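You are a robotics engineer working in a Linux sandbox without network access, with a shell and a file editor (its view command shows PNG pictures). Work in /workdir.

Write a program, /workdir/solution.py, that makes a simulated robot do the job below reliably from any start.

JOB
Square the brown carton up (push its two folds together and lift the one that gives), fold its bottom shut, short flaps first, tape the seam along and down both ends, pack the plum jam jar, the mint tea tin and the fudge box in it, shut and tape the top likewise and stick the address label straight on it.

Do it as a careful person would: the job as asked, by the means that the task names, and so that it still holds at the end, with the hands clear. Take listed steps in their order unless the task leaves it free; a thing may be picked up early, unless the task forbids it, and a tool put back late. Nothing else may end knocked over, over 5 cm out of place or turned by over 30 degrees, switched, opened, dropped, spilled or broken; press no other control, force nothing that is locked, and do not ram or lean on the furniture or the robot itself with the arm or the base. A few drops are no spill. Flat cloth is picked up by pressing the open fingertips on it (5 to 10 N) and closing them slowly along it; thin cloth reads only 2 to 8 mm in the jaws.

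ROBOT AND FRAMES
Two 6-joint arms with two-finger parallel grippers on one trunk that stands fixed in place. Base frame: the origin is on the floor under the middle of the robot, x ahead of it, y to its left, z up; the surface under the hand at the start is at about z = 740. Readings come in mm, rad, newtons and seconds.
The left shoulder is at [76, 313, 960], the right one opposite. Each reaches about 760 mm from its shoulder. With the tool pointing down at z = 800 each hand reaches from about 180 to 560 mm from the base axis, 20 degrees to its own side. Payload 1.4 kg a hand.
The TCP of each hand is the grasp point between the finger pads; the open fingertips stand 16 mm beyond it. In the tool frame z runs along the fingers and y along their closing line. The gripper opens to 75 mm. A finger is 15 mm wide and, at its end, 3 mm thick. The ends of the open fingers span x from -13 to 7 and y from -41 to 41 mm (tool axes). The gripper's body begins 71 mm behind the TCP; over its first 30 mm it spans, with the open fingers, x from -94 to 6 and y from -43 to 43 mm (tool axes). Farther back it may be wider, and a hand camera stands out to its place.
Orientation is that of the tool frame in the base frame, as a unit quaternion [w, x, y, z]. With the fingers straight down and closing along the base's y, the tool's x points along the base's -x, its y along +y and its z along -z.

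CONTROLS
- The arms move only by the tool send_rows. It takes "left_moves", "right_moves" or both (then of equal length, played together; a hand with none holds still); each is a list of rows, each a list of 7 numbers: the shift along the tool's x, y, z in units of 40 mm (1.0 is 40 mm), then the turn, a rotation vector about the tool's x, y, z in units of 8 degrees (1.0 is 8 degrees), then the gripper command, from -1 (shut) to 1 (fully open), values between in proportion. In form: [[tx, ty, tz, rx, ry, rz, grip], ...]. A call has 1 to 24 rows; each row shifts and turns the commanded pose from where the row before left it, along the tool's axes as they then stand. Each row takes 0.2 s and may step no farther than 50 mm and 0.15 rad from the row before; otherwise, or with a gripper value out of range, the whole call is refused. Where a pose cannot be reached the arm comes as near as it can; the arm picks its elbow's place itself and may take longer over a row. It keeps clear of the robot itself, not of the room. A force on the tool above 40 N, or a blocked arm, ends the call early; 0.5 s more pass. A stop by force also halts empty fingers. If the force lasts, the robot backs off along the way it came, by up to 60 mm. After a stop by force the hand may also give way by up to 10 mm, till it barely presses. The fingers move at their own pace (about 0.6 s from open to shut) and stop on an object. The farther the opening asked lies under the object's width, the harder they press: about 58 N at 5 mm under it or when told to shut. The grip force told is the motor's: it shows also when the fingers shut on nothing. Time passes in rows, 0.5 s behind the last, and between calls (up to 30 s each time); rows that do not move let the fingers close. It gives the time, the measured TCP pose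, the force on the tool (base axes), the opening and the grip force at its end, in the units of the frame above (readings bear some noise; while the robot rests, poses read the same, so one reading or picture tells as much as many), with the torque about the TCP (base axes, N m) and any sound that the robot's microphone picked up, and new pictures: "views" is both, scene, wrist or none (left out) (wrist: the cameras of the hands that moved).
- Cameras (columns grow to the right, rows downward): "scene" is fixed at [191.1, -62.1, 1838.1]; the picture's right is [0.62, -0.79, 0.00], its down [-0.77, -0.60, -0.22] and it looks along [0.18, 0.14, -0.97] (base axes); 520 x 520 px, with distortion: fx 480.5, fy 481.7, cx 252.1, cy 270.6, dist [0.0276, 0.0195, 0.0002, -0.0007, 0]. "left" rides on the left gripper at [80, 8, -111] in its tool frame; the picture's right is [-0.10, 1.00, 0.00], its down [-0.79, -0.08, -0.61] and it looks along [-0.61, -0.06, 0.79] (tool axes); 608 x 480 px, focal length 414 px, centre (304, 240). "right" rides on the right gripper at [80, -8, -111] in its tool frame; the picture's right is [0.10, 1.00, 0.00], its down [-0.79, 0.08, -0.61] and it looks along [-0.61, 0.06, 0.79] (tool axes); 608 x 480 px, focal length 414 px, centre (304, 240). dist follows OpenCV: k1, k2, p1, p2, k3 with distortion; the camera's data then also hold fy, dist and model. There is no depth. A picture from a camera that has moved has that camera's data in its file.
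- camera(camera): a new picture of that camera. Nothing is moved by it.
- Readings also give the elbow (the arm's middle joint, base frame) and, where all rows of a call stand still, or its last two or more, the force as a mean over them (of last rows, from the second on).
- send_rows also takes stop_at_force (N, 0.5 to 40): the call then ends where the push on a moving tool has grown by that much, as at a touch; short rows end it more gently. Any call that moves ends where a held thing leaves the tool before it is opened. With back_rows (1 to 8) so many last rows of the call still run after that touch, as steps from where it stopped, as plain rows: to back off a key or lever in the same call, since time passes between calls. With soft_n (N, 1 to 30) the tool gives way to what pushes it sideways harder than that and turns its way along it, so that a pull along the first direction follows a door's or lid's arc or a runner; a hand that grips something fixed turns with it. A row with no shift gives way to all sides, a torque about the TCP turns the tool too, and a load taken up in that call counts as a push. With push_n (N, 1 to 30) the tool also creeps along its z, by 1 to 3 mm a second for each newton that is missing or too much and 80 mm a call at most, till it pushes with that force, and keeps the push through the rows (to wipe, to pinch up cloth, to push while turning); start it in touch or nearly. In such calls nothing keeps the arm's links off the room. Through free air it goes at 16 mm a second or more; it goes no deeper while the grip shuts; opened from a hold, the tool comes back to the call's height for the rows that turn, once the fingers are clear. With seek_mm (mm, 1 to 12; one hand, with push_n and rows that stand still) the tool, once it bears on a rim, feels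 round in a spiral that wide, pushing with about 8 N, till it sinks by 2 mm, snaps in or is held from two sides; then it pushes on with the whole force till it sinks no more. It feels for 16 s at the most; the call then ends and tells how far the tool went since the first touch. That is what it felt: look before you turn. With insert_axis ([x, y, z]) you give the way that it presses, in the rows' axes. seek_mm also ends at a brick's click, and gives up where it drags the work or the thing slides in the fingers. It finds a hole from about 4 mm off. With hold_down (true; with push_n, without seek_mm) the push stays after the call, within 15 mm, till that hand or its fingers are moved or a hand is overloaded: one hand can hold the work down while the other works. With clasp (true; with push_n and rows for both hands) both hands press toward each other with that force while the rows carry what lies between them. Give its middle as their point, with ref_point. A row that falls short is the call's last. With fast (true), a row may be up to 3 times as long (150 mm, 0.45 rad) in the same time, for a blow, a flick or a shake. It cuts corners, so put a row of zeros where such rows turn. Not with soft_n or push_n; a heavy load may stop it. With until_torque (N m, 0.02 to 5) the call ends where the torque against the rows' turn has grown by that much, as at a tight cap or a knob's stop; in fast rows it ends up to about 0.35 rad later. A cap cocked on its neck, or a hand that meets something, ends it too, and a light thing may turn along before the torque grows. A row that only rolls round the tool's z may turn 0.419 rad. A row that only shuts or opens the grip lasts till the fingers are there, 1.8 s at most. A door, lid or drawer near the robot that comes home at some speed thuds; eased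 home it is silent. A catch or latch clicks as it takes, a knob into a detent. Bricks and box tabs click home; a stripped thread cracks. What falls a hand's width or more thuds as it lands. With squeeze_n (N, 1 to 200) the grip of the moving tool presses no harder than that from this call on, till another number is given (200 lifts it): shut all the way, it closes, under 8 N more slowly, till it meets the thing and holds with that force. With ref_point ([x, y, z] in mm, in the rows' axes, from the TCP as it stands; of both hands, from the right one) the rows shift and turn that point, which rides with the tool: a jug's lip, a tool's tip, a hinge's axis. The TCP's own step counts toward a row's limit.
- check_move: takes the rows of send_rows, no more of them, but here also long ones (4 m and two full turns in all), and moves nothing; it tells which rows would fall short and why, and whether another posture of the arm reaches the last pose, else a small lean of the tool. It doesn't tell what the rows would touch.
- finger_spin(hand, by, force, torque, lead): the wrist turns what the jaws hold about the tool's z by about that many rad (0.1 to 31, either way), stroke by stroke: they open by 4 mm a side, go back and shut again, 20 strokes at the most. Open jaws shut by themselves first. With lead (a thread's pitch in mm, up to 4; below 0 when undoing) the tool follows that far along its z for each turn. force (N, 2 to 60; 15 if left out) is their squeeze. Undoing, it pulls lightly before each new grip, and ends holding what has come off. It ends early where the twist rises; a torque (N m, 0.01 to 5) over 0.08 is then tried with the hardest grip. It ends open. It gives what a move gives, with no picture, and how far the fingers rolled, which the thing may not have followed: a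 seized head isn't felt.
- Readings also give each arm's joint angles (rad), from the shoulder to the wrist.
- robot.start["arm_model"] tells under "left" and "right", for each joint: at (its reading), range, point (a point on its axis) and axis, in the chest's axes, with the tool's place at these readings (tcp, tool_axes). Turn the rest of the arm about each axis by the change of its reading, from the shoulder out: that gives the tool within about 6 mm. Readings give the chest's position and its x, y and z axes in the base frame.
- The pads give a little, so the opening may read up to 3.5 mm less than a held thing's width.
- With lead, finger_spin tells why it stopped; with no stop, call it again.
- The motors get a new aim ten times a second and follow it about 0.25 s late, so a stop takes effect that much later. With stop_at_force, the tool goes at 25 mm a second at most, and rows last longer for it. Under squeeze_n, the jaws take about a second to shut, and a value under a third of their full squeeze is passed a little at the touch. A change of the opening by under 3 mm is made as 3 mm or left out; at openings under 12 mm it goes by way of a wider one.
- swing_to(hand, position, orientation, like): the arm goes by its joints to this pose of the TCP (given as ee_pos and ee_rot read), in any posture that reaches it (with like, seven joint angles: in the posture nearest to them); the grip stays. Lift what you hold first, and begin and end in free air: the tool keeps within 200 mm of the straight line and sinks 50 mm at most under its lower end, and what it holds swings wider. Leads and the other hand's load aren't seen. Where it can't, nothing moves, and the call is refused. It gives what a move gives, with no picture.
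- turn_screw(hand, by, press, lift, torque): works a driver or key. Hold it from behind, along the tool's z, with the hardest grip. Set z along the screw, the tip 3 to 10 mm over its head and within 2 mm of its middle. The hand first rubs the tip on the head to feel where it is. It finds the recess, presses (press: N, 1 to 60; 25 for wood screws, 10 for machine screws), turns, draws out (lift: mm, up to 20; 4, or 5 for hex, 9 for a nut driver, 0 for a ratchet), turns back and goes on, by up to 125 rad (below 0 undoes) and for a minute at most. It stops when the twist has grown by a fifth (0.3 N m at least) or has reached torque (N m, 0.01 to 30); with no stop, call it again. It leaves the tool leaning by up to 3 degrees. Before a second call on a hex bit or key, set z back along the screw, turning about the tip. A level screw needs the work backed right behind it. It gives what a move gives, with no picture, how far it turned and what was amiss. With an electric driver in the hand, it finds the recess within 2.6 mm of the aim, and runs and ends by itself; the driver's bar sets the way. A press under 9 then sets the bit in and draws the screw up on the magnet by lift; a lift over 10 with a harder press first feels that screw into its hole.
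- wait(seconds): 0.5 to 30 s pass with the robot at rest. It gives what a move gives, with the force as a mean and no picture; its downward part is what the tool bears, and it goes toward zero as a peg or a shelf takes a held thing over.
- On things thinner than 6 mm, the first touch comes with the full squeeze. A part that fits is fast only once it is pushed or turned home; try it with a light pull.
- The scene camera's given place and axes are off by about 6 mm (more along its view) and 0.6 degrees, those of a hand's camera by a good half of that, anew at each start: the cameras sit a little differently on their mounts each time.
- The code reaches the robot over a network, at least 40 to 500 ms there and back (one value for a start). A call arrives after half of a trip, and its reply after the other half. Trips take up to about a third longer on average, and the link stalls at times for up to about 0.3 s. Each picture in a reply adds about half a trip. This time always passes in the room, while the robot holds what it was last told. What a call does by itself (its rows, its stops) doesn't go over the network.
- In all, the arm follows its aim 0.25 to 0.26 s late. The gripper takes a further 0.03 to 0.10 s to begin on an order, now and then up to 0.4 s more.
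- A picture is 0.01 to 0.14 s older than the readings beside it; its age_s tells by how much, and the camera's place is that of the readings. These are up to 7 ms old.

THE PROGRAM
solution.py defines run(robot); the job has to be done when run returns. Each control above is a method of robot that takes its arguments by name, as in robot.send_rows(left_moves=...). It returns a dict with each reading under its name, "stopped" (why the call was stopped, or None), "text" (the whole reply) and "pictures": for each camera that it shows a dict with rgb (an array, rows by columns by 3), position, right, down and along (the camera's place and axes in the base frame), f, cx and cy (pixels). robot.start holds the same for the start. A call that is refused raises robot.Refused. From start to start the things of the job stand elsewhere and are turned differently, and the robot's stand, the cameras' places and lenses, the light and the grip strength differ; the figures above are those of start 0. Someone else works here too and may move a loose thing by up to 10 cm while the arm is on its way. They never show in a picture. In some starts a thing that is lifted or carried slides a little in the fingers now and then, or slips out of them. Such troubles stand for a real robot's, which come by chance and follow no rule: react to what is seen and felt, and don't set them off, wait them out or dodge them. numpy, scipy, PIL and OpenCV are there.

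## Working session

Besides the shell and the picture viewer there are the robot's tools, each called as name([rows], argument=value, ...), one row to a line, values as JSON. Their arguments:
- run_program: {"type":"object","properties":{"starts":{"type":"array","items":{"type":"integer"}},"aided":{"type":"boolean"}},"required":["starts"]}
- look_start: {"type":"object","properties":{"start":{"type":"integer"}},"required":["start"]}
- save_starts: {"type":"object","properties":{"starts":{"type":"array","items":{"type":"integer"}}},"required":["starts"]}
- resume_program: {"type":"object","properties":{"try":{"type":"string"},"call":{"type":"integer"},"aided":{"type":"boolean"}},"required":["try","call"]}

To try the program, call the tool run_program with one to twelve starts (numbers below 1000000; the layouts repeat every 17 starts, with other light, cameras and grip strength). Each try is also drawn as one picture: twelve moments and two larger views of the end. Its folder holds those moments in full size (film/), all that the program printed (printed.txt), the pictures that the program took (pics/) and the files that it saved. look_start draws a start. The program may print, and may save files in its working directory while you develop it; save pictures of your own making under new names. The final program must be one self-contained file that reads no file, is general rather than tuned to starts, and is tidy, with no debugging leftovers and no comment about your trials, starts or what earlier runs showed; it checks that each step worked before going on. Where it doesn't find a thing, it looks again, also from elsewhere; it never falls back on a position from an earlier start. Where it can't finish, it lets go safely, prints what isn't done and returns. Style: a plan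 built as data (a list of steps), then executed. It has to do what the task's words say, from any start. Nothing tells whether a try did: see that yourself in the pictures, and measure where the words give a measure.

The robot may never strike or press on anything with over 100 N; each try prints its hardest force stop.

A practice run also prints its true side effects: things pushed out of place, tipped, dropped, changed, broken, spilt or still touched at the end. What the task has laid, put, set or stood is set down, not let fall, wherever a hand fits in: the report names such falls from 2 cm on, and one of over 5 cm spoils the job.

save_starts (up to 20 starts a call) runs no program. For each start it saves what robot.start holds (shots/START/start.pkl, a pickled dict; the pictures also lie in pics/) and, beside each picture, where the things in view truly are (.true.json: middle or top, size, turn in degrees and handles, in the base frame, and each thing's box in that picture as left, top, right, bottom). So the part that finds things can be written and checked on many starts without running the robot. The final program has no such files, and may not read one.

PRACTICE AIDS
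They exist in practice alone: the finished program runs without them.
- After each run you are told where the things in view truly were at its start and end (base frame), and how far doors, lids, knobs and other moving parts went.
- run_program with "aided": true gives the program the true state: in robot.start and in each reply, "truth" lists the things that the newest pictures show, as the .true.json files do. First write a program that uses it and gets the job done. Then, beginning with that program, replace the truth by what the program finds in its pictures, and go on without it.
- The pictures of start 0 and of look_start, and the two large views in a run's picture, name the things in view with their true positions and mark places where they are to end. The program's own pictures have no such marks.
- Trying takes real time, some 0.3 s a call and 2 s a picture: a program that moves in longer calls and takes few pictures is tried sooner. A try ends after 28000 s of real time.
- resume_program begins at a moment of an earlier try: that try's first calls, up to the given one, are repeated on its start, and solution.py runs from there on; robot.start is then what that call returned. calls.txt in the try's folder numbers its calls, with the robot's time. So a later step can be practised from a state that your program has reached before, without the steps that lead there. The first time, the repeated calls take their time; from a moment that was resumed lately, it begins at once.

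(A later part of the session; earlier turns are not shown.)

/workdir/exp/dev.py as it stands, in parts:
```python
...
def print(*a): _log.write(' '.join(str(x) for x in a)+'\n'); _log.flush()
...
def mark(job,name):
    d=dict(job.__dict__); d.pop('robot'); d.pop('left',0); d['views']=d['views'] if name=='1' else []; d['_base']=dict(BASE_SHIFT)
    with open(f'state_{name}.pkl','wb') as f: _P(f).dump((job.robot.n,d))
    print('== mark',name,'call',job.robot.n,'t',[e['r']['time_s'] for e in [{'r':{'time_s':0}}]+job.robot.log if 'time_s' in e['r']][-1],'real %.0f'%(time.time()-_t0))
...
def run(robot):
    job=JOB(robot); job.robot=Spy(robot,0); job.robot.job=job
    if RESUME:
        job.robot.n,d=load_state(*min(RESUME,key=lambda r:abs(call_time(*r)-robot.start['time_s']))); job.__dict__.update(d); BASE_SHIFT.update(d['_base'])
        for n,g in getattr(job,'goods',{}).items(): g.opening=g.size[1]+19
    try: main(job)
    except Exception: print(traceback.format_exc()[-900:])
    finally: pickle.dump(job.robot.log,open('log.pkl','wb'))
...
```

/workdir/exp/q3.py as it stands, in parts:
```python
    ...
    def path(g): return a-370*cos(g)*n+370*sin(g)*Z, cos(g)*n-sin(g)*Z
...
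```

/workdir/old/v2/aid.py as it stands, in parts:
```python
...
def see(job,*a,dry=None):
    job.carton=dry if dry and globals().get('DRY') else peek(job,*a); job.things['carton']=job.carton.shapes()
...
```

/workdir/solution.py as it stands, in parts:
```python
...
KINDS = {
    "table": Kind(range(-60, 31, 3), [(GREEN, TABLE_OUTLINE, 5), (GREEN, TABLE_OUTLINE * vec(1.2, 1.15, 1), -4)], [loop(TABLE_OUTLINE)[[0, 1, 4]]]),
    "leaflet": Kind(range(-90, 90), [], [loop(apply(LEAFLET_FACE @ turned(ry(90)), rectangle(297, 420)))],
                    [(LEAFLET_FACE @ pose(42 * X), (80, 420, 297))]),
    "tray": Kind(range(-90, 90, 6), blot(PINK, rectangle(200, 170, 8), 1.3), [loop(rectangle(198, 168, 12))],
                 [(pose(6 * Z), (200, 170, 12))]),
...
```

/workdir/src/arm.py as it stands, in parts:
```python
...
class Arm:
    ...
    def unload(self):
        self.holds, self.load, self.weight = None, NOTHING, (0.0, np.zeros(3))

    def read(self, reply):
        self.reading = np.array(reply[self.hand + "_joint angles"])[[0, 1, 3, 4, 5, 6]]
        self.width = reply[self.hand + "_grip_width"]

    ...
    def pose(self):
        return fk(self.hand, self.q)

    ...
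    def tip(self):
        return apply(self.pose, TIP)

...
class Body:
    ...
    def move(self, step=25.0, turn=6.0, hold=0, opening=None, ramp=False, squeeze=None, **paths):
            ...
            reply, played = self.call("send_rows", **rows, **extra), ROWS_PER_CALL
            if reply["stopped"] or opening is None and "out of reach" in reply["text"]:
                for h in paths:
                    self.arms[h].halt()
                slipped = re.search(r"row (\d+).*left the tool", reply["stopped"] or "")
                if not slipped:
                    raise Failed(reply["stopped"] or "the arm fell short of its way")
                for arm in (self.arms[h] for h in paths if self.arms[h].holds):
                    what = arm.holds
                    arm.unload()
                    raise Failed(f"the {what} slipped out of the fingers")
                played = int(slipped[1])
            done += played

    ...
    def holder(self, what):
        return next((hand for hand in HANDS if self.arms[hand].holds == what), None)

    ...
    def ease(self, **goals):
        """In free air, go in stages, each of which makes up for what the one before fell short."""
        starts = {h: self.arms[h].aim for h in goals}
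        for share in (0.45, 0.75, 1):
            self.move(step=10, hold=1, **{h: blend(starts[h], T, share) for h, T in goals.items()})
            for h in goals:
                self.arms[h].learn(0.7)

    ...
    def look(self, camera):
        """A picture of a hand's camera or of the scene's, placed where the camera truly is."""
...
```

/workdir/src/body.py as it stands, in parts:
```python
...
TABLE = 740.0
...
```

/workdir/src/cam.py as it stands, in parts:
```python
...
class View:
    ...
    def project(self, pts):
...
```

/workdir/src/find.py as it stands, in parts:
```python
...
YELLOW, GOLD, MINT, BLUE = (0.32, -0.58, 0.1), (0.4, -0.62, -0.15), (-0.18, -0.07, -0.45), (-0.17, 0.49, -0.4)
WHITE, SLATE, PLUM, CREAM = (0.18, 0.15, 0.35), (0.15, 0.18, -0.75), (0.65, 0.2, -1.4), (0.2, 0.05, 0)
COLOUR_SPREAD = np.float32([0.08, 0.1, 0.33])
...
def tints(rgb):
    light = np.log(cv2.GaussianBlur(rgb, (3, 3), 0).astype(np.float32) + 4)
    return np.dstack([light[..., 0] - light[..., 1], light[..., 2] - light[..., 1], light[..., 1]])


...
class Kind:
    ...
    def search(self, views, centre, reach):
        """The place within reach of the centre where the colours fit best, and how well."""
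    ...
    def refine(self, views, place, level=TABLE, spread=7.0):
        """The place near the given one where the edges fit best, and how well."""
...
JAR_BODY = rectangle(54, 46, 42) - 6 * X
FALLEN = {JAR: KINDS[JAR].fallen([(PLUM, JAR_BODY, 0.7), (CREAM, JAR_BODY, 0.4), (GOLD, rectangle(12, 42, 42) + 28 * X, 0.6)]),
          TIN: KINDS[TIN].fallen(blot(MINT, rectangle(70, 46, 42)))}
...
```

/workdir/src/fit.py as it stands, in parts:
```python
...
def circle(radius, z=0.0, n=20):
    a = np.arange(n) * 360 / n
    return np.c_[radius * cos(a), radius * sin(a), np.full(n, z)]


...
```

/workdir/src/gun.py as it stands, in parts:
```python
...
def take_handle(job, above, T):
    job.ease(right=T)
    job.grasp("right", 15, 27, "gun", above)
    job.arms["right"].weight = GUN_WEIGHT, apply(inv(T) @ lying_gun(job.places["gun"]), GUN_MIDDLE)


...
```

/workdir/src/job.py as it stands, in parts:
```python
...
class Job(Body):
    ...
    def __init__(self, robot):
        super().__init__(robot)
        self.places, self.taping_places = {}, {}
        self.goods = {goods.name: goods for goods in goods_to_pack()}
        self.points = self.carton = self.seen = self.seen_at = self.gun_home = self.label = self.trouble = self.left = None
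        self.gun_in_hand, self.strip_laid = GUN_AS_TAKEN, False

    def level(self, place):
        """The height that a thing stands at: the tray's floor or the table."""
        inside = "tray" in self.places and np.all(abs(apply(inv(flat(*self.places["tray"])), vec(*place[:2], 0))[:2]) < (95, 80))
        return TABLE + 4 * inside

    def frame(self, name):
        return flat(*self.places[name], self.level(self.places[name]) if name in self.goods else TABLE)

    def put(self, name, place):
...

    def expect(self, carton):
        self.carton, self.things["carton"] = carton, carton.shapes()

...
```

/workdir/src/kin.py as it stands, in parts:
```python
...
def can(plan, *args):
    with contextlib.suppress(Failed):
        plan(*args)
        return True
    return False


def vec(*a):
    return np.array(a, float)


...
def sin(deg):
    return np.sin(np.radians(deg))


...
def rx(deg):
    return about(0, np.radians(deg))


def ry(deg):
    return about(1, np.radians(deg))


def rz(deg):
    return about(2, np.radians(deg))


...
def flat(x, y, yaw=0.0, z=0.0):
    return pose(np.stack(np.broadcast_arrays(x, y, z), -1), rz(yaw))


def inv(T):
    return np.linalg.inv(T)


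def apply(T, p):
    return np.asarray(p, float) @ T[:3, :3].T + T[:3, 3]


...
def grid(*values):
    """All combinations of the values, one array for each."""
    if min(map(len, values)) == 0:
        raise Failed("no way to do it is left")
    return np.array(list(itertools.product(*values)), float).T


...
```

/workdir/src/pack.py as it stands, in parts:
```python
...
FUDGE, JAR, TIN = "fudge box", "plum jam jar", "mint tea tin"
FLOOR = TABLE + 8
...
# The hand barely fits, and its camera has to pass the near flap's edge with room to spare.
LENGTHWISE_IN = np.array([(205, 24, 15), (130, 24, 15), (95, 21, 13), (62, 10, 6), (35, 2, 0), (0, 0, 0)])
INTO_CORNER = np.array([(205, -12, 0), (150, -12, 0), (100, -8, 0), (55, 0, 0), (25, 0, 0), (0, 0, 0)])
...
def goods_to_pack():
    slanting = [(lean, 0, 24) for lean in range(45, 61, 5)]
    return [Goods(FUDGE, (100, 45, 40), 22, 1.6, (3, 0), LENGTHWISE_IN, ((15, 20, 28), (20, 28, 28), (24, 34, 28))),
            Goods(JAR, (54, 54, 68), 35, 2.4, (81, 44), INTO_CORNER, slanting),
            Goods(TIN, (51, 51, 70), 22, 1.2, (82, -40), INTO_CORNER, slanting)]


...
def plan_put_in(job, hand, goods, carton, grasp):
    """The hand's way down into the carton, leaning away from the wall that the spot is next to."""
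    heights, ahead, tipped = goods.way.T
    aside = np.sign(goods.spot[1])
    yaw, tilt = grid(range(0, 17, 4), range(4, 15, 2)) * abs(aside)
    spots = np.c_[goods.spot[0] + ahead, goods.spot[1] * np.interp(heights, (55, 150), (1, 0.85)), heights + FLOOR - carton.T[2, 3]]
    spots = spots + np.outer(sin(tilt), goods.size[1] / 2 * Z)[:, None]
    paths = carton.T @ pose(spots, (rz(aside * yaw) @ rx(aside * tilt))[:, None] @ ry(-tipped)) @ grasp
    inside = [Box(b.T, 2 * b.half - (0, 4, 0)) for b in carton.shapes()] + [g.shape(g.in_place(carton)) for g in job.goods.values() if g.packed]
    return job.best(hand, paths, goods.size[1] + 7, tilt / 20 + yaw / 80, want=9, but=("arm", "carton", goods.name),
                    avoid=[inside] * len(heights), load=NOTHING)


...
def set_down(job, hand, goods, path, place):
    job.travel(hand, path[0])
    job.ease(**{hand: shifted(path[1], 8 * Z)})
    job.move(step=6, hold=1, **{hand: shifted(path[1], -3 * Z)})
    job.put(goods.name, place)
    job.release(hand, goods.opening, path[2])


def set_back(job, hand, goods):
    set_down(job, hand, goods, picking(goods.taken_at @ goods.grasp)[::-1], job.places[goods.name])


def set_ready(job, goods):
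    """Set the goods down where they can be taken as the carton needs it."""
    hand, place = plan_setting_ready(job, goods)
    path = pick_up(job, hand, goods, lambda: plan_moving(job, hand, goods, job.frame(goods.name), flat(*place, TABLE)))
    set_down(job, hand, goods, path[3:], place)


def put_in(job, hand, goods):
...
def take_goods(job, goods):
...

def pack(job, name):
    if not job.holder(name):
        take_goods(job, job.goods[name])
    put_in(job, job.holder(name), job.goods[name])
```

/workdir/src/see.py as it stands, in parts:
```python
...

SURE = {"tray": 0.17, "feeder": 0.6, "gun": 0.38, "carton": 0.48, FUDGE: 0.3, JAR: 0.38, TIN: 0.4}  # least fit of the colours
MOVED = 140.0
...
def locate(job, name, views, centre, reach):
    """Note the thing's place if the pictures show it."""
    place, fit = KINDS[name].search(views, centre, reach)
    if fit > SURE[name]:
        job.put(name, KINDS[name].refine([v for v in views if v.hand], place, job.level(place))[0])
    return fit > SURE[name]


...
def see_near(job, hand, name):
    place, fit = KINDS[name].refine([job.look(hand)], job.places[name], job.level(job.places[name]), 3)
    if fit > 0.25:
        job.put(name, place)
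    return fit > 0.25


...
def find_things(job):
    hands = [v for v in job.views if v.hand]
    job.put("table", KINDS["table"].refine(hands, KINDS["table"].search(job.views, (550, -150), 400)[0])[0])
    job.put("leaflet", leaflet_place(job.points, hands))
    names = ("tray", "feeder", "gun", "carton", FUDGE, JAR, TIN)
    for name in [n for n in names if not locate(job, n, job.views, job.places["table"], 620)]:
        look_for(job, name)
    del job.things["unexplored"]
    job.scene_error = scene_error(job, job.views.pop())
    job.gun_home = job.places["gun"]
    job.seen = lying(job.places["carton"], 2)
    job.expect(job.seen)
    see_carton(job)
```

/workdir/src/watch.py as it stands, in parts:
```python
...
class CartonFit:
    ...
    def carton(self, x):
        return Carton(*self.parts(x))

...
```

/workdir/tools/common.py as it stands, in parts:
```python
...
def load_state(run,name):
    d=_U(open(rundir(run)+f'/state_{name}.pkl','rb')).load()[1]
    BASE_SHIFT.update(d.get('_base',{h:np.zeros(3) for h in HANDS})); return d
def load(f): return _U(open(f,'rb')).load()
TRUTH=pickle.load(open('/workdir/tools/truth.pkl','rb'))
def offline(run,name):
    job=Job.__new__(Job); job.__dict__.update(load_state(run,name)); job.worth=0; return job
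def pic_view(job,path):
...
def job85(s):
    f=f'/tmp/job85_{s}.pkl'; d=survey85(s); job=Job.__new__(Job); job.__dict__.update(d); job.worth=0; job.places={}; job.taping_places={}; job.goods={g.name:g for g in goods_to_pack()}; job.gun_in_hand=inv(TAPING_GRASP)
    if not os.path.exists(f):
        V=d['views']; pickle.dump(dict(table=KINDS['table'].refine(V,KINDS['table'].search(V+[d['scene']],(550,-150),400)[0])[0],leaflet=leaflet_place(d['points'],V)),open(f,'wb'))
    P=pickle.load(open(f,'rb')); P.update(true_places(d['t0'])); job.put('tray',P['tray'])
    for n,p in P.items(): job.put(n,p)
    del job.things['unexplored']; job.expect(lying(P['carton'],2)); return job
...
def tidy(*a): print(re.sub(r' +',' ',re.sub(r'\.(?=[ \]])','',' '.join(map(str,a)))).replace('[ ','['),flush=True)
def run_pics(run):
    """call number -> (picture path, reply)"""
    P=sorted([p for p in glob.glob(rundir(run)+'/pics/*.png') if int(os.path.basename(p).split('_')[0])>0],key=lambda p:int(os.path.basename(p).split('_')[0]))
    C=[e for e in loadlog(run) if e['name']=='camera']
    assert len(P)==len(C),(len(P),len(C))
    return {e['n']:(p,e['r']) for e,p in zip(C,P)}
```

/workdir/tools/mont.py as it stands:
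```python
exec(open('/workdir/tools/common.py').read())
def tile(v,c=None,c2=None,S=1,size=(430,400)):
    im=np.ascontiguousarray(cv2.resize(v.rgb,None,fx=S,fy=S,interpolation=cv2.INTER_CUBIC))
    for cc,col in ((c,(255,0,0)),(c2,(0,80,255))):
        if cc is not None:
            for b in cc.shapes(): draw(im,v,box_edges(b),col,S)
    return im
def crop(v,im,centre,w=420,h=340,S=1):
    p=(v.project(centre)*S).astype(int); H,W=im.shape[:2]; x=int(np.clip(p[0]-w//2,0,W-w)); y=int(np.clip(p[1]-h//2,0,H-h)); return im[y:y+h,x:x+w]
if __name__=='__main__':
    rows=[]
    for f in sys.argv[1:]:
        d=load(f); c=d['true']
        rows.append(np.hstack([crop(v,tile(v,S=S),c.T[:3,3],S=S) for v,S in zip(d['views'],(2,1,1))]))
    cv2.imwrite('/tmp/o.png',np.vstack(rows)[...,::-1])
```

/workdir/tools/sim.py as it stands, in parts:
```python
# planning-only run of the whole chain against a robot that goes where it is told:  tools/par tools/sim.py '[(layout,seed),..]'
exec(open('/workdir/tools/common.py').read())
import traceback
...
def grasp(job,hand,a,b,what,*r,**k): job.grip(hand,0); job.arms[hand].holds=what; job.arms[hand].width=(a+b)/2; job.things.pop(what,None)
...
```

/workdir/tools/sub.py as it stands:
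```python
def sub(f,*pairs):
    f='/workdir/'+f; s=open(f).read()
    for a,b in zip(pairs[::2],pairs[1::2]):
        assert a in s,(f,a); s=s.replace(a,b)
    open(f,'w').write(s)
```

```bash
cd /workdir && cat > /tmp/e.py <<'E'
import sys; sys.path.insert(0,'/workdir/tools')
from sub import sub
sub('src/see.py','''SURE = {"tray": 0.17, "feeder": 0.6, "gun": 0.38, "carton": 0.48, FUDGE: 0.3, JAR: 0.38, TIN: 0.4}  # least fit of the colours''',
'''SURE = {"tray": 0.17, "feeder": 0.6, "gun": 0.38, "carton": 0.48, FUDGE: 0.27, JAR: 0.33, TIN: 0.3}  # least fit of the colours
CLEAR = 0.21  # least fit of the edges''',
'''    """Note the thing's place if the pictures show it."""
    place, fit = KINDS[name].search(views, centre, reach)
    if fit > SURE[name]:
        job.put(name, KINDS[name].refine([v for v in views if v.hand], place, job.level(place))[0])
    return fit > SURE[name]
''','''    """Note the thing's place if the pictures show it; a round one that was dropped may lie on its side."""
    options = []
    for kind, turn in [(KINDS[name], 0)] + [(FALLEN[name], turn) for turn in (0, 180) if name in job.dropped and name in FALLEN]:
        place, fit = kind.search(views, centre, reach)
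        if fit > SURE[name]:
            place, score = kind.refine([v for v in views if v.hand], place + (0, 0, turn), job.level(name, place))
            options += [(score, kind, place)] * bool(score > CLEAR or name == "carton")
    if options:
        _, job.kinds[name], place = max(options, key=lambda option: option[0])
        job.put(name, place)
    return bool(options)
''',
'''    place, fit = KINDS[name].refine([job.look(hand)], job.places[name], job.level(job.places[name]), 3)
    if fit > 0.25:
        job.put(name, place)
    return fit > 0.25
''','''    place, score = job.kinds[name].refine([job.look(hand)], job.places[name], job.level(name, job.places[name]), 3)
    if score > 0.25:
        job.put(name, place)
    return score > 0.25
''','''    job.gun_home = job.places["gun"]
''','')
sub('src/gun.py','''    job.ease(right=T)
    job.grasp(''','''    if job.gun_home is None:
        job.gun_home = job.places["gun"]
    job.ease(right=T)
    job.grasp(''')
sub('src/job.py','''        self.places, self.taping_places = {}, {}
''','''        self.places, self.kinds, self.dropped, self.taping_places = {}, dict(KINDS), set(), {}
''','''    def level(self, place):
        """The height that a thing stands at: the tray's floor or the table."""
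        inside = "tray" in self.places and np.all(abs(apply(inv(flat(*self.places["tray"])), vec(*place[:2], 0))[:2]) < (95, 80))
        return TABLE + 4 * inside

    def frame(self, name):
        return flat(*self.places[name], self.level(self.places[name]) if name in self.goods else TABLE)
''','''    def level(self, name, place):
        """The height that a thing stands at: the tray's floor or the table."""
        return TABLE + 4 * (name in self.goods and np.all(abs(apply(inv(self.frame("tray")), vec(*place[:2], 0))[:2]) < (95, 80)))

    def frame(self, name):
        return flat(*self.places[name], self.level(name, self.places[name])) @ self.kinds[name].rest
''','''    def expect(self, carton):''','''    def lose(self, arm):
        """What has slipped from a hand is taken to lie under it till it is seen."""
        if arm.holds in self.goods or arm.holds == "gun":
            self.dropped.add(arm.holds)
            self.put(arm.holds, vec(*arm.load[:, :2].mean(0) @ arm.pose[:2, :2].T + arm.pose[:2, 3], self.places[arm.holds][2]))
        arm.unload()

    def expect(self, carton):''')
sub('src/job.py','''vec(*arm.load[:, :2].mean(0) @ arm.pose[:2, :2].T + arm.pose[:2, 3], self''','''vec(*arm.tip[:2], self''')
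sub('src/arm.py','''                    what = arm.holds
                    arm.unload()
''','''                    what = arm.holds
                    self.lose(arm)
''')
sub('src/pack.py','''LENGTHWISE_IN = np.array([(205, 24, 15), (130, 24, 15), (95, 21, 13), (62, 10, 6), (35, 2, 0), (0, 0, 0)])''',
'''LENGTHWISE_IN = np.array([(205, 36, 13), (125, 38, 13), (69, 42, 21), (39, 42, 26), (21, 22, 11), (0, 0, 0)])''',
'''    yaw, tilt = grid(range(0, 17, 4), range(4, 15, 2)) * abs(aside)
    spots = np.c_[goods.spot[0] + ahead, goods.spot[1] * np.interp(heights, (55, 150), (1, 0.85)), heights + FLOOR - carton.T[2, 3]]
    spots = spots + np.outer(sin(tilt), goods.size[1] / 2 * Z)[:, None]
    paths = carton.T @ pose(spots, (rz(aside * yaw) @ rx(aside * tilt))[:, None] @ ry(-tipped)) @ grasp
''','''    yaw, tilt, shift, pitch = grid(range(0, 17, 4), range(4, 15, 2), (0,), (-5, 0, 5)) if aside else grid((0,), (0,), range(-4, 7, 2), range(-6, 7, 3))
    spots = np.c_[goods.spot[0] + ahead, goods.spot[1] * np.interp(heights, (55, 150), (1, 0.85)), heights + FLOOR - carton.T[2, 3]]
    spots = spots + np.c_[shift, 0 * shift, np.hypot(goods.size[0] * sin(pitch), goods.size[1] * sin(tilt)) / 2][:, None]
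    paths = carton.T @ pose(spots, (rz(aside * yaw) @ rx(aside * tilt) @ ry(pitch))[:, None] @ ry(-tipped)) @ grasp
''','''tilt / 20 + yaw / 80, want=9, but=("arm", "carton", goods.name),
                    avoid=''','''tilt / 20 + yaw / 80 + abs(shift) / 20 + abs(pitch) / 12, want=9,
                    but=("arm", "carton", goods.name), avoid=''',
'''    set_down(job, hand, goods, path[3:], place)
''','''    job.kinds[goods.name] = KINDS[goods.name]
    set_down(job, hand, goods, path[3:], place)
''',
'''def pack(job, name):
    if not job.holder(name):
        take_goods(job, job.goods[name])
    put_in(job, job.holder(name), job.goods[name])''','''def pack(job, name):
    goods, hand = job.goods[name], job.holder(name)
    if hand and not can(plan_put_in, job, hand, goods, job.carton, goods.grasp):
        set_back(job, hand, goods)
    if not job.holder(name):
        take_goods(job, goods)
    put_in(job, job.holder(name), goods)''')
sub('tools/common.py','''job.__dict__.update(load_state(run,name)); job.worth=0; return job''','''job.__dict__.update(dict(kinds=dict(KINDS),dropped=set()),**load_state(run,name)); job.worth=0; job.kinds=dict(KINDS)
    for g in goods_to_pack(): job.goods[g.name].way=g.way
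    return job''','''job.places={}; job.taping''','''job.kinds=dict(KINDS); job.dropped=set(); job.places={}; job.taping''')
sub('exp/dev.py','''g.opening=g.size[1]+19''','''g.way=[k for k in goods_to_pack() if k.name==n][0].way''',"d.pop('left',0);","d.pop('left',0); d.pop('kinds',0);")
E
python3 /tmp/e.py; cat tools/sim.py | head -70; grep -n "level(" src/*.py tools/*.py exp/aid.py | cut -c1-120
```

```text
# planning-only run of the whole chain against a robot that goes where it is told:  tools/par tools/sim.py '[(layout,seed),..]'
exec(open('/workdir/tools/common.py').read())
import traceback
class Fake:
    class Refused(Exception): pass
DRIFT={'draw':((3,1,1),(6,5,4)),'lift':((5,1,0),(3,4,1)),'push':((0,5,-1),(2,1,1)),'set the':((2,3,-1),(5,8,3)),'stand':((9,-3,0),(6,2,1)),'far short':((4,-2,0),(4,2,1)),
       "bottom's second":((0,0,0),(3,22,2)),'turn':((0,0,0),(4,2,3)),'bring':((0,0,0),(4,4,2))}
def call(job,name,**a):
    job.moves+=name!='camera'; job.calls+=1
    for h,arm in job.arms.items():
        arm.reading=(np.delete(a['like'],2) if name=='swing_to' and a['hand']==h else ik(h,arm.aim)-arm.offset); arm.width=arm.width if arm.holds else arm.opening
    job.sounds+=['rip']; return dict(stopped=None,text='')
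Body.call=call
_rows=Arm.rows
def rows(arm,aims,op):
    q=ik(arm.hand,np.array(aims)); c=clearance(body(arm.hand,q,op[-1]),TRUNK).min(); m=margin(q-arm.offset).min()
    if c<2 or m<0.02:
        fr=[f.name for f in traceback.extract_stack() if f.name not in('rows','move','<dictcomp>','ease')][-1]; J.notes.append(f'{J.n}:{fr} tr{c:.0f} m{m:.2f}')
    return _rows(arm,aims,op)
Arm.rows=rows
def grasp(job,hand,a,b,what,*r,**k): job.grip(hand,0); job.arms[hand].holds=what; job.arms[hand].width=(a+b)/2; job.things.pop(what,None)
Body.grasp=grasp; Body.look=lambda job,c:None; Arm.learn=lambda *a:None
def feel_down(job,**p): job.move(**p); return p
Body.feel_down=feel_down
def locate(*a): return True
def see_near(*a): return True
def fit_held(views,T,F,*a): return F
_see_held=see_held
def see_held(job,hand,F,middle,yaws,edges,solid):
    n=0
    for yaw in yaws: n+=can(job.look_at,OTHER[hand],apply(F,middle),290,yaw,25)
    if not n: job.notes.append(f'{job.n}:no held view')
    job.park(OTHER[hand]); return inv(job.arms[hand].pose)@F
_loosen=loosen
def loosen(job):
    try: _loosen(job)
    except Failed as e:
        if 'rim' not in str(e): raise
    job.expect(lying(job.carton.base(),14))
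def sim_see(job):
    if job.seen is job.carton and job.seen_at==job.moves: return
    clear_hands(job); c=job.carton; m,s=next((v for k,v in DRIFT.items() if k in job.what),((0,0,0),(1.5,1.5,.7))); d=job.noise.normal(m,s)
    if abs(c.T[2,1])>.5: c=lying(c.base()+d,c.shear+job.noise.normal(0,1)*(c.shear>5))
    else: c=Carton(shifted(flat(*c.T[:2,3])@turned(rz(d[2]))@flat(*-c.T[:2,3])@c.T,d*(1,1,0)),c.shear-6*('stand' in job.what),c.flaps+np.r_[job.noise.normal(0,1.5,4),0,0,0,0])
    job.expect(c); middle=corners(c).mean(0)
    n=sum(can(job.look_at,h,middle,430,bearing(middle-arm_base(h))+15*SIDE[h],55) for h in HANDS if not job.arms[h].holds)
    if not n: job.notes.append(f'{job.n}:no view')
    job.seen,job.seen_at=job.carton,job.moves
look_names=('see_carton','see_tape'); see_carton=sim_see
def attempt(job,what,action):
    try: action(job)
    except Failed as e:
        tb=[t.name for t in traceback.extract_tb(e.__traceback__) if t.name not in('<lambda>','attempt','best','best_of','best_place')]
        note=f'{job.n}:!{">".join(tb[-2:])} {str(e)[:32]}'
        if note not in job.notes: job.notes.append(note)
        for h in HANDS: can(job.back_off,h)
        return str(e)
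def simulate(s,seed,first=2,last=99,job=None):
    global J
    J=job=job or layout(s); job.robot=Fake; job.notes=[]; job.calls=0; job.noise=np.random.default_rng(seed+100*s); job.sounds=[]; t=time.time(); job.at={}
    job.goods={g.name:g for g in goods_to_pack()}; job.taping_places={}; job.gun_in_hand=GUN_AS_TAKEN; job.gun_home=job.places['gun']; job.seen=job.carton; job.seen_at=-1
    for k,v in Job.__dict__.get('fresh',lambda j:{})(job).items(): setattr(job,k,v)
    def wrap_(n,st):
        def do(job):
            job.n,job.what=n,st.what; job.at[n]=job.carton; st.do(job)
        return st._replace(do=do,look=sim_see if st.look and st.look.__name__ in look_names else st.look)
    try: carry_out(job,[wrap_(n,st) for n,st in enumerate(PLAN)][first:last]); end='ok'
    except Failed as e: end=f'FAILED {job.n}'
    c=job.carton
    tidy(f'L{s}/{seed}',end,f'{time.time()-t:.0f}s',*(['at',c.base().round() if abs(c.T[2,1])>.5 else np.r_[c.T[:2,3],wrap(bearing(c.T[:,1])-90,180)].round()] if end!='ok' else []),'; '.join(dict.fromkeys(job.notes)))
src/cam.py:52:    def on_level(self, px, z):
src/job.py:14:    def level(self, name, place):
src/job.py:19:        return flat(*self.places[name], self.level(name, self.places[name])) @ self.kinds[name].rest
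src/see.py:16:            place, score = kind.refine([v for v in views if v.hand], place + (0, 0, turn), job.level(name,
src/see.py:64:    place, score = job.kinds[name].refine([job.look(hand)], job.places[name], job.level(name, job.places[n
```

```bash
cd /workdir && python3 - <<'E'
import sys; sys.path.insert(0,'/workdir/tools')
from sub import sub
sub('src/job.py','''        return TABLE + 4 * (name in self.goods and np.all(abs(apply(inv(self.frame("tray")), vec(*place[:2], 0))[:2]) < (95, 80)))
''','''        if name in self.goods and "tray" in self.places:
            return TABLE + 4 * np.all(abs(apply(inv(self.frame("tray")), vec(*place[:2], 0))[:2]) < (95, 80))
        return TABLE
''')
E
cat > /tmp/a.py <<'E'
exec(open('/workdir/tools/mont.py').read().split("if __name__")[0])
job=offline('96_125','17'); job.dropped={JAR}
for f in ('0418','0422','0425','0427','0434'):
    d=load(f'runs/096_start125/data/{f}_locate.pkl'); V=d['views']; t=d['truth'][JAR]
    if f=='0418':
      for v in V:
        px=v.project(apply(flat(*t['centre'][:2],0,t['centre'][2]),circle(14,10,30))).astype(int); ok=(px.min(1)>0)
        T=(tints(v.rgb)-v.tint)[px[ok,1],px[ok,0]]
        for m in (T[:,2]<-.9,T[:,2]>-.5):
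            if m.any(): print(v.hand,m.sum(),np.median(T[m],0).astype(float).round(2).tolist())
    for K in (KINDS[JAR],FALLEN[JAR]):
        p,fit=K.search(V,vec(*t['centre']),140); r,s=K.refine([v for v in V if v.hand],p); tidy(f,len(V),p,int(fit*100),r,int(s*100),t['centre'])
E
python3 /tmp/a.py; (tools/par tools/sim.py '[0,1,2,3,4,5,6,7,8,9,10,12,14,15,16]' > /tmp/sim.txt 2>&1 &)
```

```text
left 4 [0.87, 0.14, -1.3]
left 24 [0.2, 0.1, 0.48]
left 1 [0.6, 0.13, -0.9]
left 18 [0.2, 0.08, 0.43]
None 24 [0.24, 0.1, 0.3]
0418 3 [558 423 0] 13 [558.6 425 0 ] 4 [518.0, 283.0, 767.0]
0418 3 [538 423 40] 41 [521 427.4 43.7] 4 [518.0, 283.0, 767.0]
0422 2 [514 255 0] 6 [514 255 0] 0 [518.0, 283.0, 767.0]
0422 2 [518 283 -80] 26 [518 283 -80] 0 [518.0, 283.0, 767.0]
0425 3 [514 255 0] 6 [514 255 0] 0 [518.0, 283.0, 767.0]
0425 3 [518 283 -80] 26 [518 283 -80] 0 [518.0, 283.0, 767.0]
0427 4 [506 259 0] 7 [510.8 280.1 0 ] 11 [518.0, 283.0, 767.0]
0427 4 [514 283 -80] 33 [517 286.2 -80.7] 43 [518.0, 283.0, 767.0]
0434 3 [554 423 0] 13 [556.7 426.1 -0 ] 4 [518.0, 283.0, 767.0]
0434 3 [538 423 40] 45 [514.5 426.3 40.3] 4 [518.0, 283.0, 767.0]
```

```bash
cd /workdir && sed -i 's/(0.65, 0.2, -1.4), (0.2, 0.05, 0)/(0.8, 0.14, -1.25), (0.21, 0.1, 0.4)/; s/(PLUM, JAR_BODY, 0.7), (CREAM, JAR_BODY, 0.4), (GOLD, rectangle(12, 42, 42) + 28 \* X, 0.6)/(PLUM, JAR_BODY, 1), (CREAM, JAR_BODY, 0.4), (GOLD, rectangle(12, 42, 42) + 28 * X, 0.35)/' src/find.py && python3 /tmp/a.py | tail -10; sleep 420; cat /tmp/sim.txt
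```

```text
0418 3 [558 423 0] 13 [558.6 425 0 ] 4 [518.0, 283.0, 767.0]
0418 3 [518 283 -80] 27 [518.7 283.8 -79 ] 35 [518.0, 283.0, 767.0]
0422 2 [514 255 0] 6 [514 255 0] 0 [518.0, 283.0, 767.0]
0422 2 [514 283 -80] 22 [514 283 -80] 0 [518.0, 283.0, 767.0]
0425 3 [514 255 0] 6 [514 255 0] 0 [518.0, 283.0, 767.0]
0425 3 [514 283 -80] 22 [514 283 -80] 0 [518.0, 283.0, 767.0]
0427 4 [506 259 0] 7 [510.8 280.1 0 ] 11 [518.0, 283.0, 767.0]
0427 4 [514 283 -80] 29 [517 286.2 -80.7] 43 [518.0, 283.0, 767.0]
0434 3 [554 423 0] 13 [556.7 426.1 -0 ] 4 [518.0, 283.0, 767.0]
0434 3 [538 423 40] 26 [514.5 426.3 40.3] 4 [518.0, 283.0, 767.0]
```

```bash
cd /workdir && sed -i 's/(PLUM, JAR_BODY, 1), (CREAM, JAR_BODY, 0.4), (GOLD, rectangle(12, 42, 42) + 28 \* X, 0.35)/(PLUM, JAR_BODY, 2), (CREAM, JAR_BODY, 0.6), (GOLD, rectangle(12, 42, 42) + 28 * X, 0.4)/' src/find.py && python3 /tmp/a.py | tail -10 | awk 'NR%2==0'; sleep 200; cat /tmp/sim.txt; cat tools/par; pgrep -f sim.py | wc -l
```

```text
0418 3 [518 283 -80] 40 [518.7 283.8 -79 ] 35 [518.0, 283.0, 767.0]
0422 2 [514 283 -80] 31 [514 283 -80] 0 [518.0, 283.0, 767.0]
0425 3 [514 283 -80] 31 [514 283 -80] 0 [518.0, 283.0, 767.0]
0427 4 [514 283 -80] 44 [517 286.2 -80.7] 43 [518.0, 283.0, 767.0]
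0434 3 [514 279 -80] 37 [516.9 285.8 -79.5] 41 [518.0, 283.0, 767.0]
L0/0 ok 65s 27:brace tr-6 m0.79; 27:tape_seam tr1 m0.80
L2/0 ok 76s 
L4/0 ok 122s 
L6/0 ok 73s 27:brace tr1 m0.68
L8/0 ok 65s 27:brace tr1 m0.71; 27:brace tr-0 m0.70
L10/0 ok 67s 
L14/0 ok 75s 27:brace tr1 m0.67; 27:brace tr1 m0.65
L16/0 ok 68s 27:brace tr-2 m0.69; 27:brace tr-3 m0.67
L1/0 ok 55s 27:brace tr-9 m0.71; 27:brace tr-9 m0.70; 27:tape_seam tr1 m0.71
L3/0 ok 58s 27:brace tr-2 m0.67; 27:brace tr-2 m0.66
L5/0 ok 58s 
L7/0 ok 73s 
L9/0 ok 73s 27:brace tr-2 m0.66; 27:brace tr-1 m0.65
L12/0 ok 81s 
L15/0 ok 72s 27:brace tr-3 m0.67; 27:brace tr-3 m0.66
#!/bin/bash
# tools/par script.py 'list'  : runs the script on two halves of the list (S)
export OMP_NUM_THREADS=1; cd /workdir
python3 $1 "list($2)[::2]" > /tmp/1.txt 2>&1 & python3 $1 "list($2)[1::2]" > /tmp/2.txt 2>&1; wait; cat /tmp/1.txt /tmp/2.txt
0
```

```bash
cd /workdir && cat exp/all.py; tools/b exp/all.py
```

```text
(no output)
```

run_program(starts=[153,154,155,156,158,159,160,162,165,167,168,169], aided=true)

```text
start 153: the program ran to its end; ended at 1940 s after 843 calls; force stops 0; side effects: none; picture: runs/098_start153/film.png
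truly, at the start (base frame, mm): brown carton middle [376.0, 7.0, 742.0], turned -97.0 degrees; plum jam jar middle [562.0, 210.0, 778.0], turned 177.0 degrees; brown carton inside top [332.0, 12.0, 818.0], turned -97.0 degrees; mint tea tin middle [457.0, 216.0, 779.0], turned 177.0 degrees; fudge box middle [512.0, 298.0, 764.0], turned 179.0 degrees; address label middle [516.0, -343.0, 815.0], turned -106.0 degrees; brown carton back bottom flap middle [269.0, -131.0, 751.0], turned to 0.0 degrees (shut 90.0, open 0.0); brown carton back wall middle [357.0, -142.0, 751.0], turned to 178.0 degrees (shut 90.0, open 0.0); brown carton front bottom flap middle [288.0, 18.0, 742.0], turned to 0.0 degrees (shut 90.0, open 0.0); brown carton back top flap middle [445.0, -153.0, 751.0], turned to 0.0 degrees (shut 90.0, open 0.0); brown carton left bottom flap middle [296.0, 52.0, 748.0], turned to 0.0 degrees (shut 90.0, open 0.0); brown carton left wall middle [381.0, 41.0, 748.0], turned to 2.0 degrees (shut 90.0, open 0.0); brown carton front top flap middle [464.0, -5.0, 742.0], turned to 0.0 degrees (shut 90.0, open 0.0); brown carton left top flap middle [465.0, 31.0, 748.0], turned to 0.0 degrees (shut 90.0, open 0.0); gift tray middle [509.0, 253.0, 746.0], turned 177.0 degrees; label feeder middle [541.0, -350.0, 777.0], turned -106.0 degrees
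truly, at the end (base frame, mm): brown carton middle [495.0, 99.0, 792.0], turned -24.0 degrees; address label middle [462.0, 0.0, 845.0], turned -114.0 degrees; brown carton left top flap middle [398.0, 58.0, 839.0], turned to 90.0 degrees (shut 90.0, open 0.0); brown carton back top flap middle [451.0, -8.0, 843.0], turned to 90.3 degrees (shut 90.0, open 0.0); brown carton left wall middle [363.0, 73.0, 792.0], turned to 88.9 degrees (shut 90.0, open 0.0); brown carton front top flap middle [480.0, 64.0, 843.0], turned to 90.3 degrees (shut 90.0, open 0.0); brown carton back wall middle [436.0, -43.0, 792.0], turned to 91.1 degrees (shut 90.0, open 0.0); brown carton right top flap middle [533.0, -2.0, 839.0], turned to 89.9 degrees (shut 90.0, open 0.0); brown carton left bottom flap middle [398.0, 58.0, 745.0], turned to 89.7 degrees (shut 90.0, open 0.0); brown carton back bottom flap middle [451.0, -8.0, 742.0], turned to 90.0 degrees (shut 90.0, open 0.0); gift tray middle [509.0, 253.0, 746.0], turned 177.0 degrees; brown carton right wall middle [568.0, -17.0, 792.0], turned to 88.9 degrees (shut 90.0, open 0.0); label feeder middle [541.0, -350.0, 777.0], turned -106.0 degrees
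truly, parts that move: brown carton back bottom flap turns from 90 (shut) to 0 (open) degrees: 0 at the start, -5.3 to 90.3 on the way, 90 at the end; brown carton back wall turns from 90 (shut) to 0 (open) degrees: 178 at the start, 45 to 178 on the way, 91.1 at the end; brown carton front bottom flap turns from 90 (shut) to 0 (open) degrees: 0 at the start, 0 to 90.3 on the way, 90 at the end; brown carton back top flap turns from 90 (shut) to 0 (open) degrees: 0 at the start, -7.5 to 90.3 on the way, 90.3 at the end; brown carton left bottom flap turns from 90 (shut) to 0 (open) degrees: 0 at the start, -1.1 to 108.8 on the way, 89.7 at the end; brown carton left wall turns from 90 (shut) to 0 (open) degrees: 2 at the start, 2 to 135 on the way, 88.9 at the end; brown carton front top flap turns from 90 (shut) to 0 (open) degrees: 0 at the start, 0 to 90.3 on the way, 90.3 at the end; brown carton left top flap turns from 90 (shut) to 0 (open) degrees: 0 at the start, 0 to 162.8 on the way, 90 at the end

start 154: the program ran to its end; ended at 1626 s after 737 calls; force stops 0; side effects: none; picture: runs/098_start154/film.png
truly, at the start (base frame, mm): brown carton middle [375.0, 33.0, 742.0], turned -79.0 degrees; plum jam jar middle [619.0, 331.0, 778.0], turned -176.0 degrees; brown carton inside top [331.0, 24.0, 818.0], turned -79.0 degrees; mint tea tin middle [515.0, 325.0, 779.0], turned -176.0 degrees; fudge box middle [559.0, 413.0, 764.0], turned -174.0 degrees; address label middle [470.0, -307.0, 815.0], turned -81.0 degrees; brown carton back bottom flap middle [317.0, -131.0, 751.0], turned to 0.0 degrees (shut 90.0, open 0.0); brown carton front bottom flap middle [287.0, 16.0, 742.0], turned to 0.0 degrees (shut 90.0, open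 0.0); brown carton left bottom flap middle [284.0, 51.0, 748.0], turned to 0.0 degrees (shut 90.0, open 0.0); brown carton back wall middle [404.0, -114.0, 751.0], turned to 178.0 degrees (shut 90.0, open 0.0); brown carton left wall middle [368.0, 67.0, 748.0], turned to 2.0 degrees (shut 90.0, open 0.0); brown carton back top flap middle [491.0, -97.0, 751.0], turned to 0.0 degrees (shut 90.0, open 0.0); brown carton front top flap middle [462.0, 50.0, 742.0], turned to 0.0 degrees (shut 90.0, open 0.0); brown carton left top flap middle [451.0, 84.0, 748.0], turned to 0.0 degrees (shut 90.0, open 0.0); label feeder middle [495.0, -303.0, 777.0], turned -81.0 degrees; gift tray middle [562.0, 368.0, 746.0], turned -176.0 degrees
truly, at the end (base frame, mm): brown carton middle [455.0, 142.0, 792.0], turned -9.0 degrees; address label middle [440.0, 43.0, 845.0], turned -98.0 degrees; brown carton left top flap middle [370.0, 78.0, 839.0], turned to 90.0 degrees (shut 90.0, open 0.0); brown carton back top flap middle [436.0, 28.0, 843.0], turned to 90.3 degrees (shut 90.0, open 0.0); brown carton front top flap middle [448.0, 104.0, 843.0], turned to 90.2 degrees (shut 90.0, open 0.0); brown carton back wall middle [430.0, -10.0, 792.0], turned to 90.3 degrees (shut 90.0, open 0.0); brown carton left wall middle [332.0, 84.0, 792.0], turned to 89.7 degrees (shut 90.0, open 0.0); brown carton right top flap middle [515.0, 54.0, 839.0], turned to 90.0 degrees (shut 90.0, open 0.0); brown carton back bottom flap middle [436.0, 28.0, 742.0], turned to 90.0 degrees (shut 90.0, open 0.0); brown carton right wall middle [553.0, 48.0, 792.0], turned to 89.7 degrees (shut 90.0, open 0.0); label feeder middle [495.0, -303.0, 777.0], turned -81.0 degrees; gift tray middle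 [562.0, 368.0, 746.0], turned -176.0 degrees
truly, parts that move: brown carton back bottom flap turns from 90 (shut) to 0 (open) degrees: 0 at the start, -4.8 to 90.3 on the way, 90 at the end; brown carton front bottom flap turns from 90 (shut) to 0 (open) degrees: 0 at the start, 0 to 90.3 on the way, 90 at the end; brown carton left bottom flap turns from 90 (shut) to 0 (open) degrees: 0 at the start, 0 to 110.9 on the way, 89.7 at the end; brown carton back wall turns from 90 (shut) to 0 (open) degrees: 178 at the start, 45 to 178 on the way, 90.3 at the end; brown carton left wall turns from 90 (shut) to 0 (open) degrees: 2 at the start, 2 to 135 on the way, 89.7 at the end; brown carton back top flap turns from 90 (shut) to 0 (open) degrees: 0 at the start, -1.6 to 90.3 on the way, 90.3 at the end; brown carton front top flap turns from 90 (shut) to 0 (open) degrees: 0 at the start, -0.1 to 90.3 on the way, 90.2 at the end; brown carton left top flap turns from 90 (shut) to 0 (open) degrees: 0 at the start, 0 to 159.1 on the way, 90 at the end

start 155: the program ran to its end; ended at 1915 s after 744 calls; force stops 0; side effects: none; picture: runs/098_start155/film.png
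truly, at the start (base frame, mm): brown carton middle [463.0, 69.0, 742.0], turned -70.0 degrees; plum jam jar middle [590.0, 291.0, 778.0], turned 120.0 degrees; brown carton inside top [421.0, 54.0, 818.0], turned -70.0 degrees; mint tea tin middle [537.0, 382.0, 779.0], turned 120.0 degrees; fudge box middle [635.0, 381.0, 764.0], turned 122.0 degrees; address label middle [523.0, -301.0, 815.0], turned -90.0 degrees; brown carton front bottom flap middle [379.0, 39.0, 742.0], turned to 0.0 degrees (shut 90.0, open 0.0); brown carton back bottom flap middle [430.0, -103.0, 751.0], turned to 0.0 degrees (shut 90.0, open 0.0); brown carton left bottom flap middle [371.0, 73.0, 748.0], turned to 0.0 degrees (shut 90.0, open 0.0); brown carton back wall middle [514.0, -73.0, 751.0], turned to 178.0 degrees (shut 90.0, open 0.0); brown carton left wall middle [451.0, 102.0, 748.0], turned to 2.0 degrees (shut 90.0, open 0.0); brown carton left top flap middle [531.0, 130.0, 748.0], turned to 0.0 degrees (shut 90.0, open 0.0); brown carton front top flap middle [547.0, 99.0, 742.0], turned to 0.0 degrees (shut 90.0, open 0.0); brown carton back top flap middle [597.0, -42.0, 751.0], turned to 0.0 degrees (shut 90.0, open 0.0); label feeder middle [549.0, -301.0, 777.0], turned -90.0 degrees
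truly, at the end (base frame, mm): brown carton middle [476.0, 143.0, 792.0], turned -13.0 degrees; address label middle [454.0, 41.0, 845.0], turned -104.0 degrees; brown carton left top flap middle [387.0, 85.0, 839.0], turned to 89.9 degrees (shut 90.0, open 0.0); brown carton back top flap middle [450.0, 30.0, 843.0], turned to 90.2 degrees (shut 90.0, open 0.0); brown carton front top flap middle [467.0, 105.0, 843.0], turned to 90.2 degrees (shut 90.0, open 0.0); brown carton left wall middle [350.0, 93.0, 792.0], turned to 89.7 degrees (shut 90.0, open 0.0); brown carton back wall middle [441.0, -7.0, 792.0], turned to 90.3 degrees (shut 90.0, open 0.0); brown carton right top flap middle [530.0, 51.0, 839.0], turned to 89.9 degrees (shut 90.0, open 0.0); brown carton right wall middle [567.0, 42.0, 792.0], turned to 89.7 degrees (shut 90.0, open 0.0); label feeder middle [549.0, -301.0, 777.0], turned -90.0 degrees; gift tray middle [596.0, 359.0, 746.0], turned 120.0 degrees
truly, parts that move: brown carton front bottom flap turns from 90 (shut) to 0 (open) degrees: 0 at the start, 0 to 90.3 on the way, 90 at the end; brown carton back bottom flap turns from 90 (shut) to 0 (open) degrees: 0 at the start, -4.9 to 90.3 on the way, 90 at the end; brown carton left bottom flap turns from 90 (shut) to 0 (open) degrees: 0 at the start, 0 to 103.6 on the way, 89.7 at the end; brown carton back wall turns from 90 (shut) to 0 (open) degrees: 178 at the start, 45 to 178 on the way, 90.3 at the end; brown carton left wall turns from 90 (shut) to 0 (open) degrees: 2 at the start, 2 to 135 on the way, 89.7 at the end; brown carton left top flap turns from 90 (shut) to 0 (open) degrees: 0 at the start, 0 to 156.3 on the way, 89.9 at the end; brown carton front top flap turns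 from 90 (shut) to 0 (open) degrees: 0 at the start, 0 to 90.3 on the way, 90.2 at the end; brown carton back top flap turns from 90 (shut) to 0 (open) degrees: 0 at the start, -1.7 to 90.3 on the way, 90.2 at the end

start 156: the program ran to its end; ended at 1532 s after 730 calls; force stops 0; side effects: none; picture: runs/098_start156/film.png
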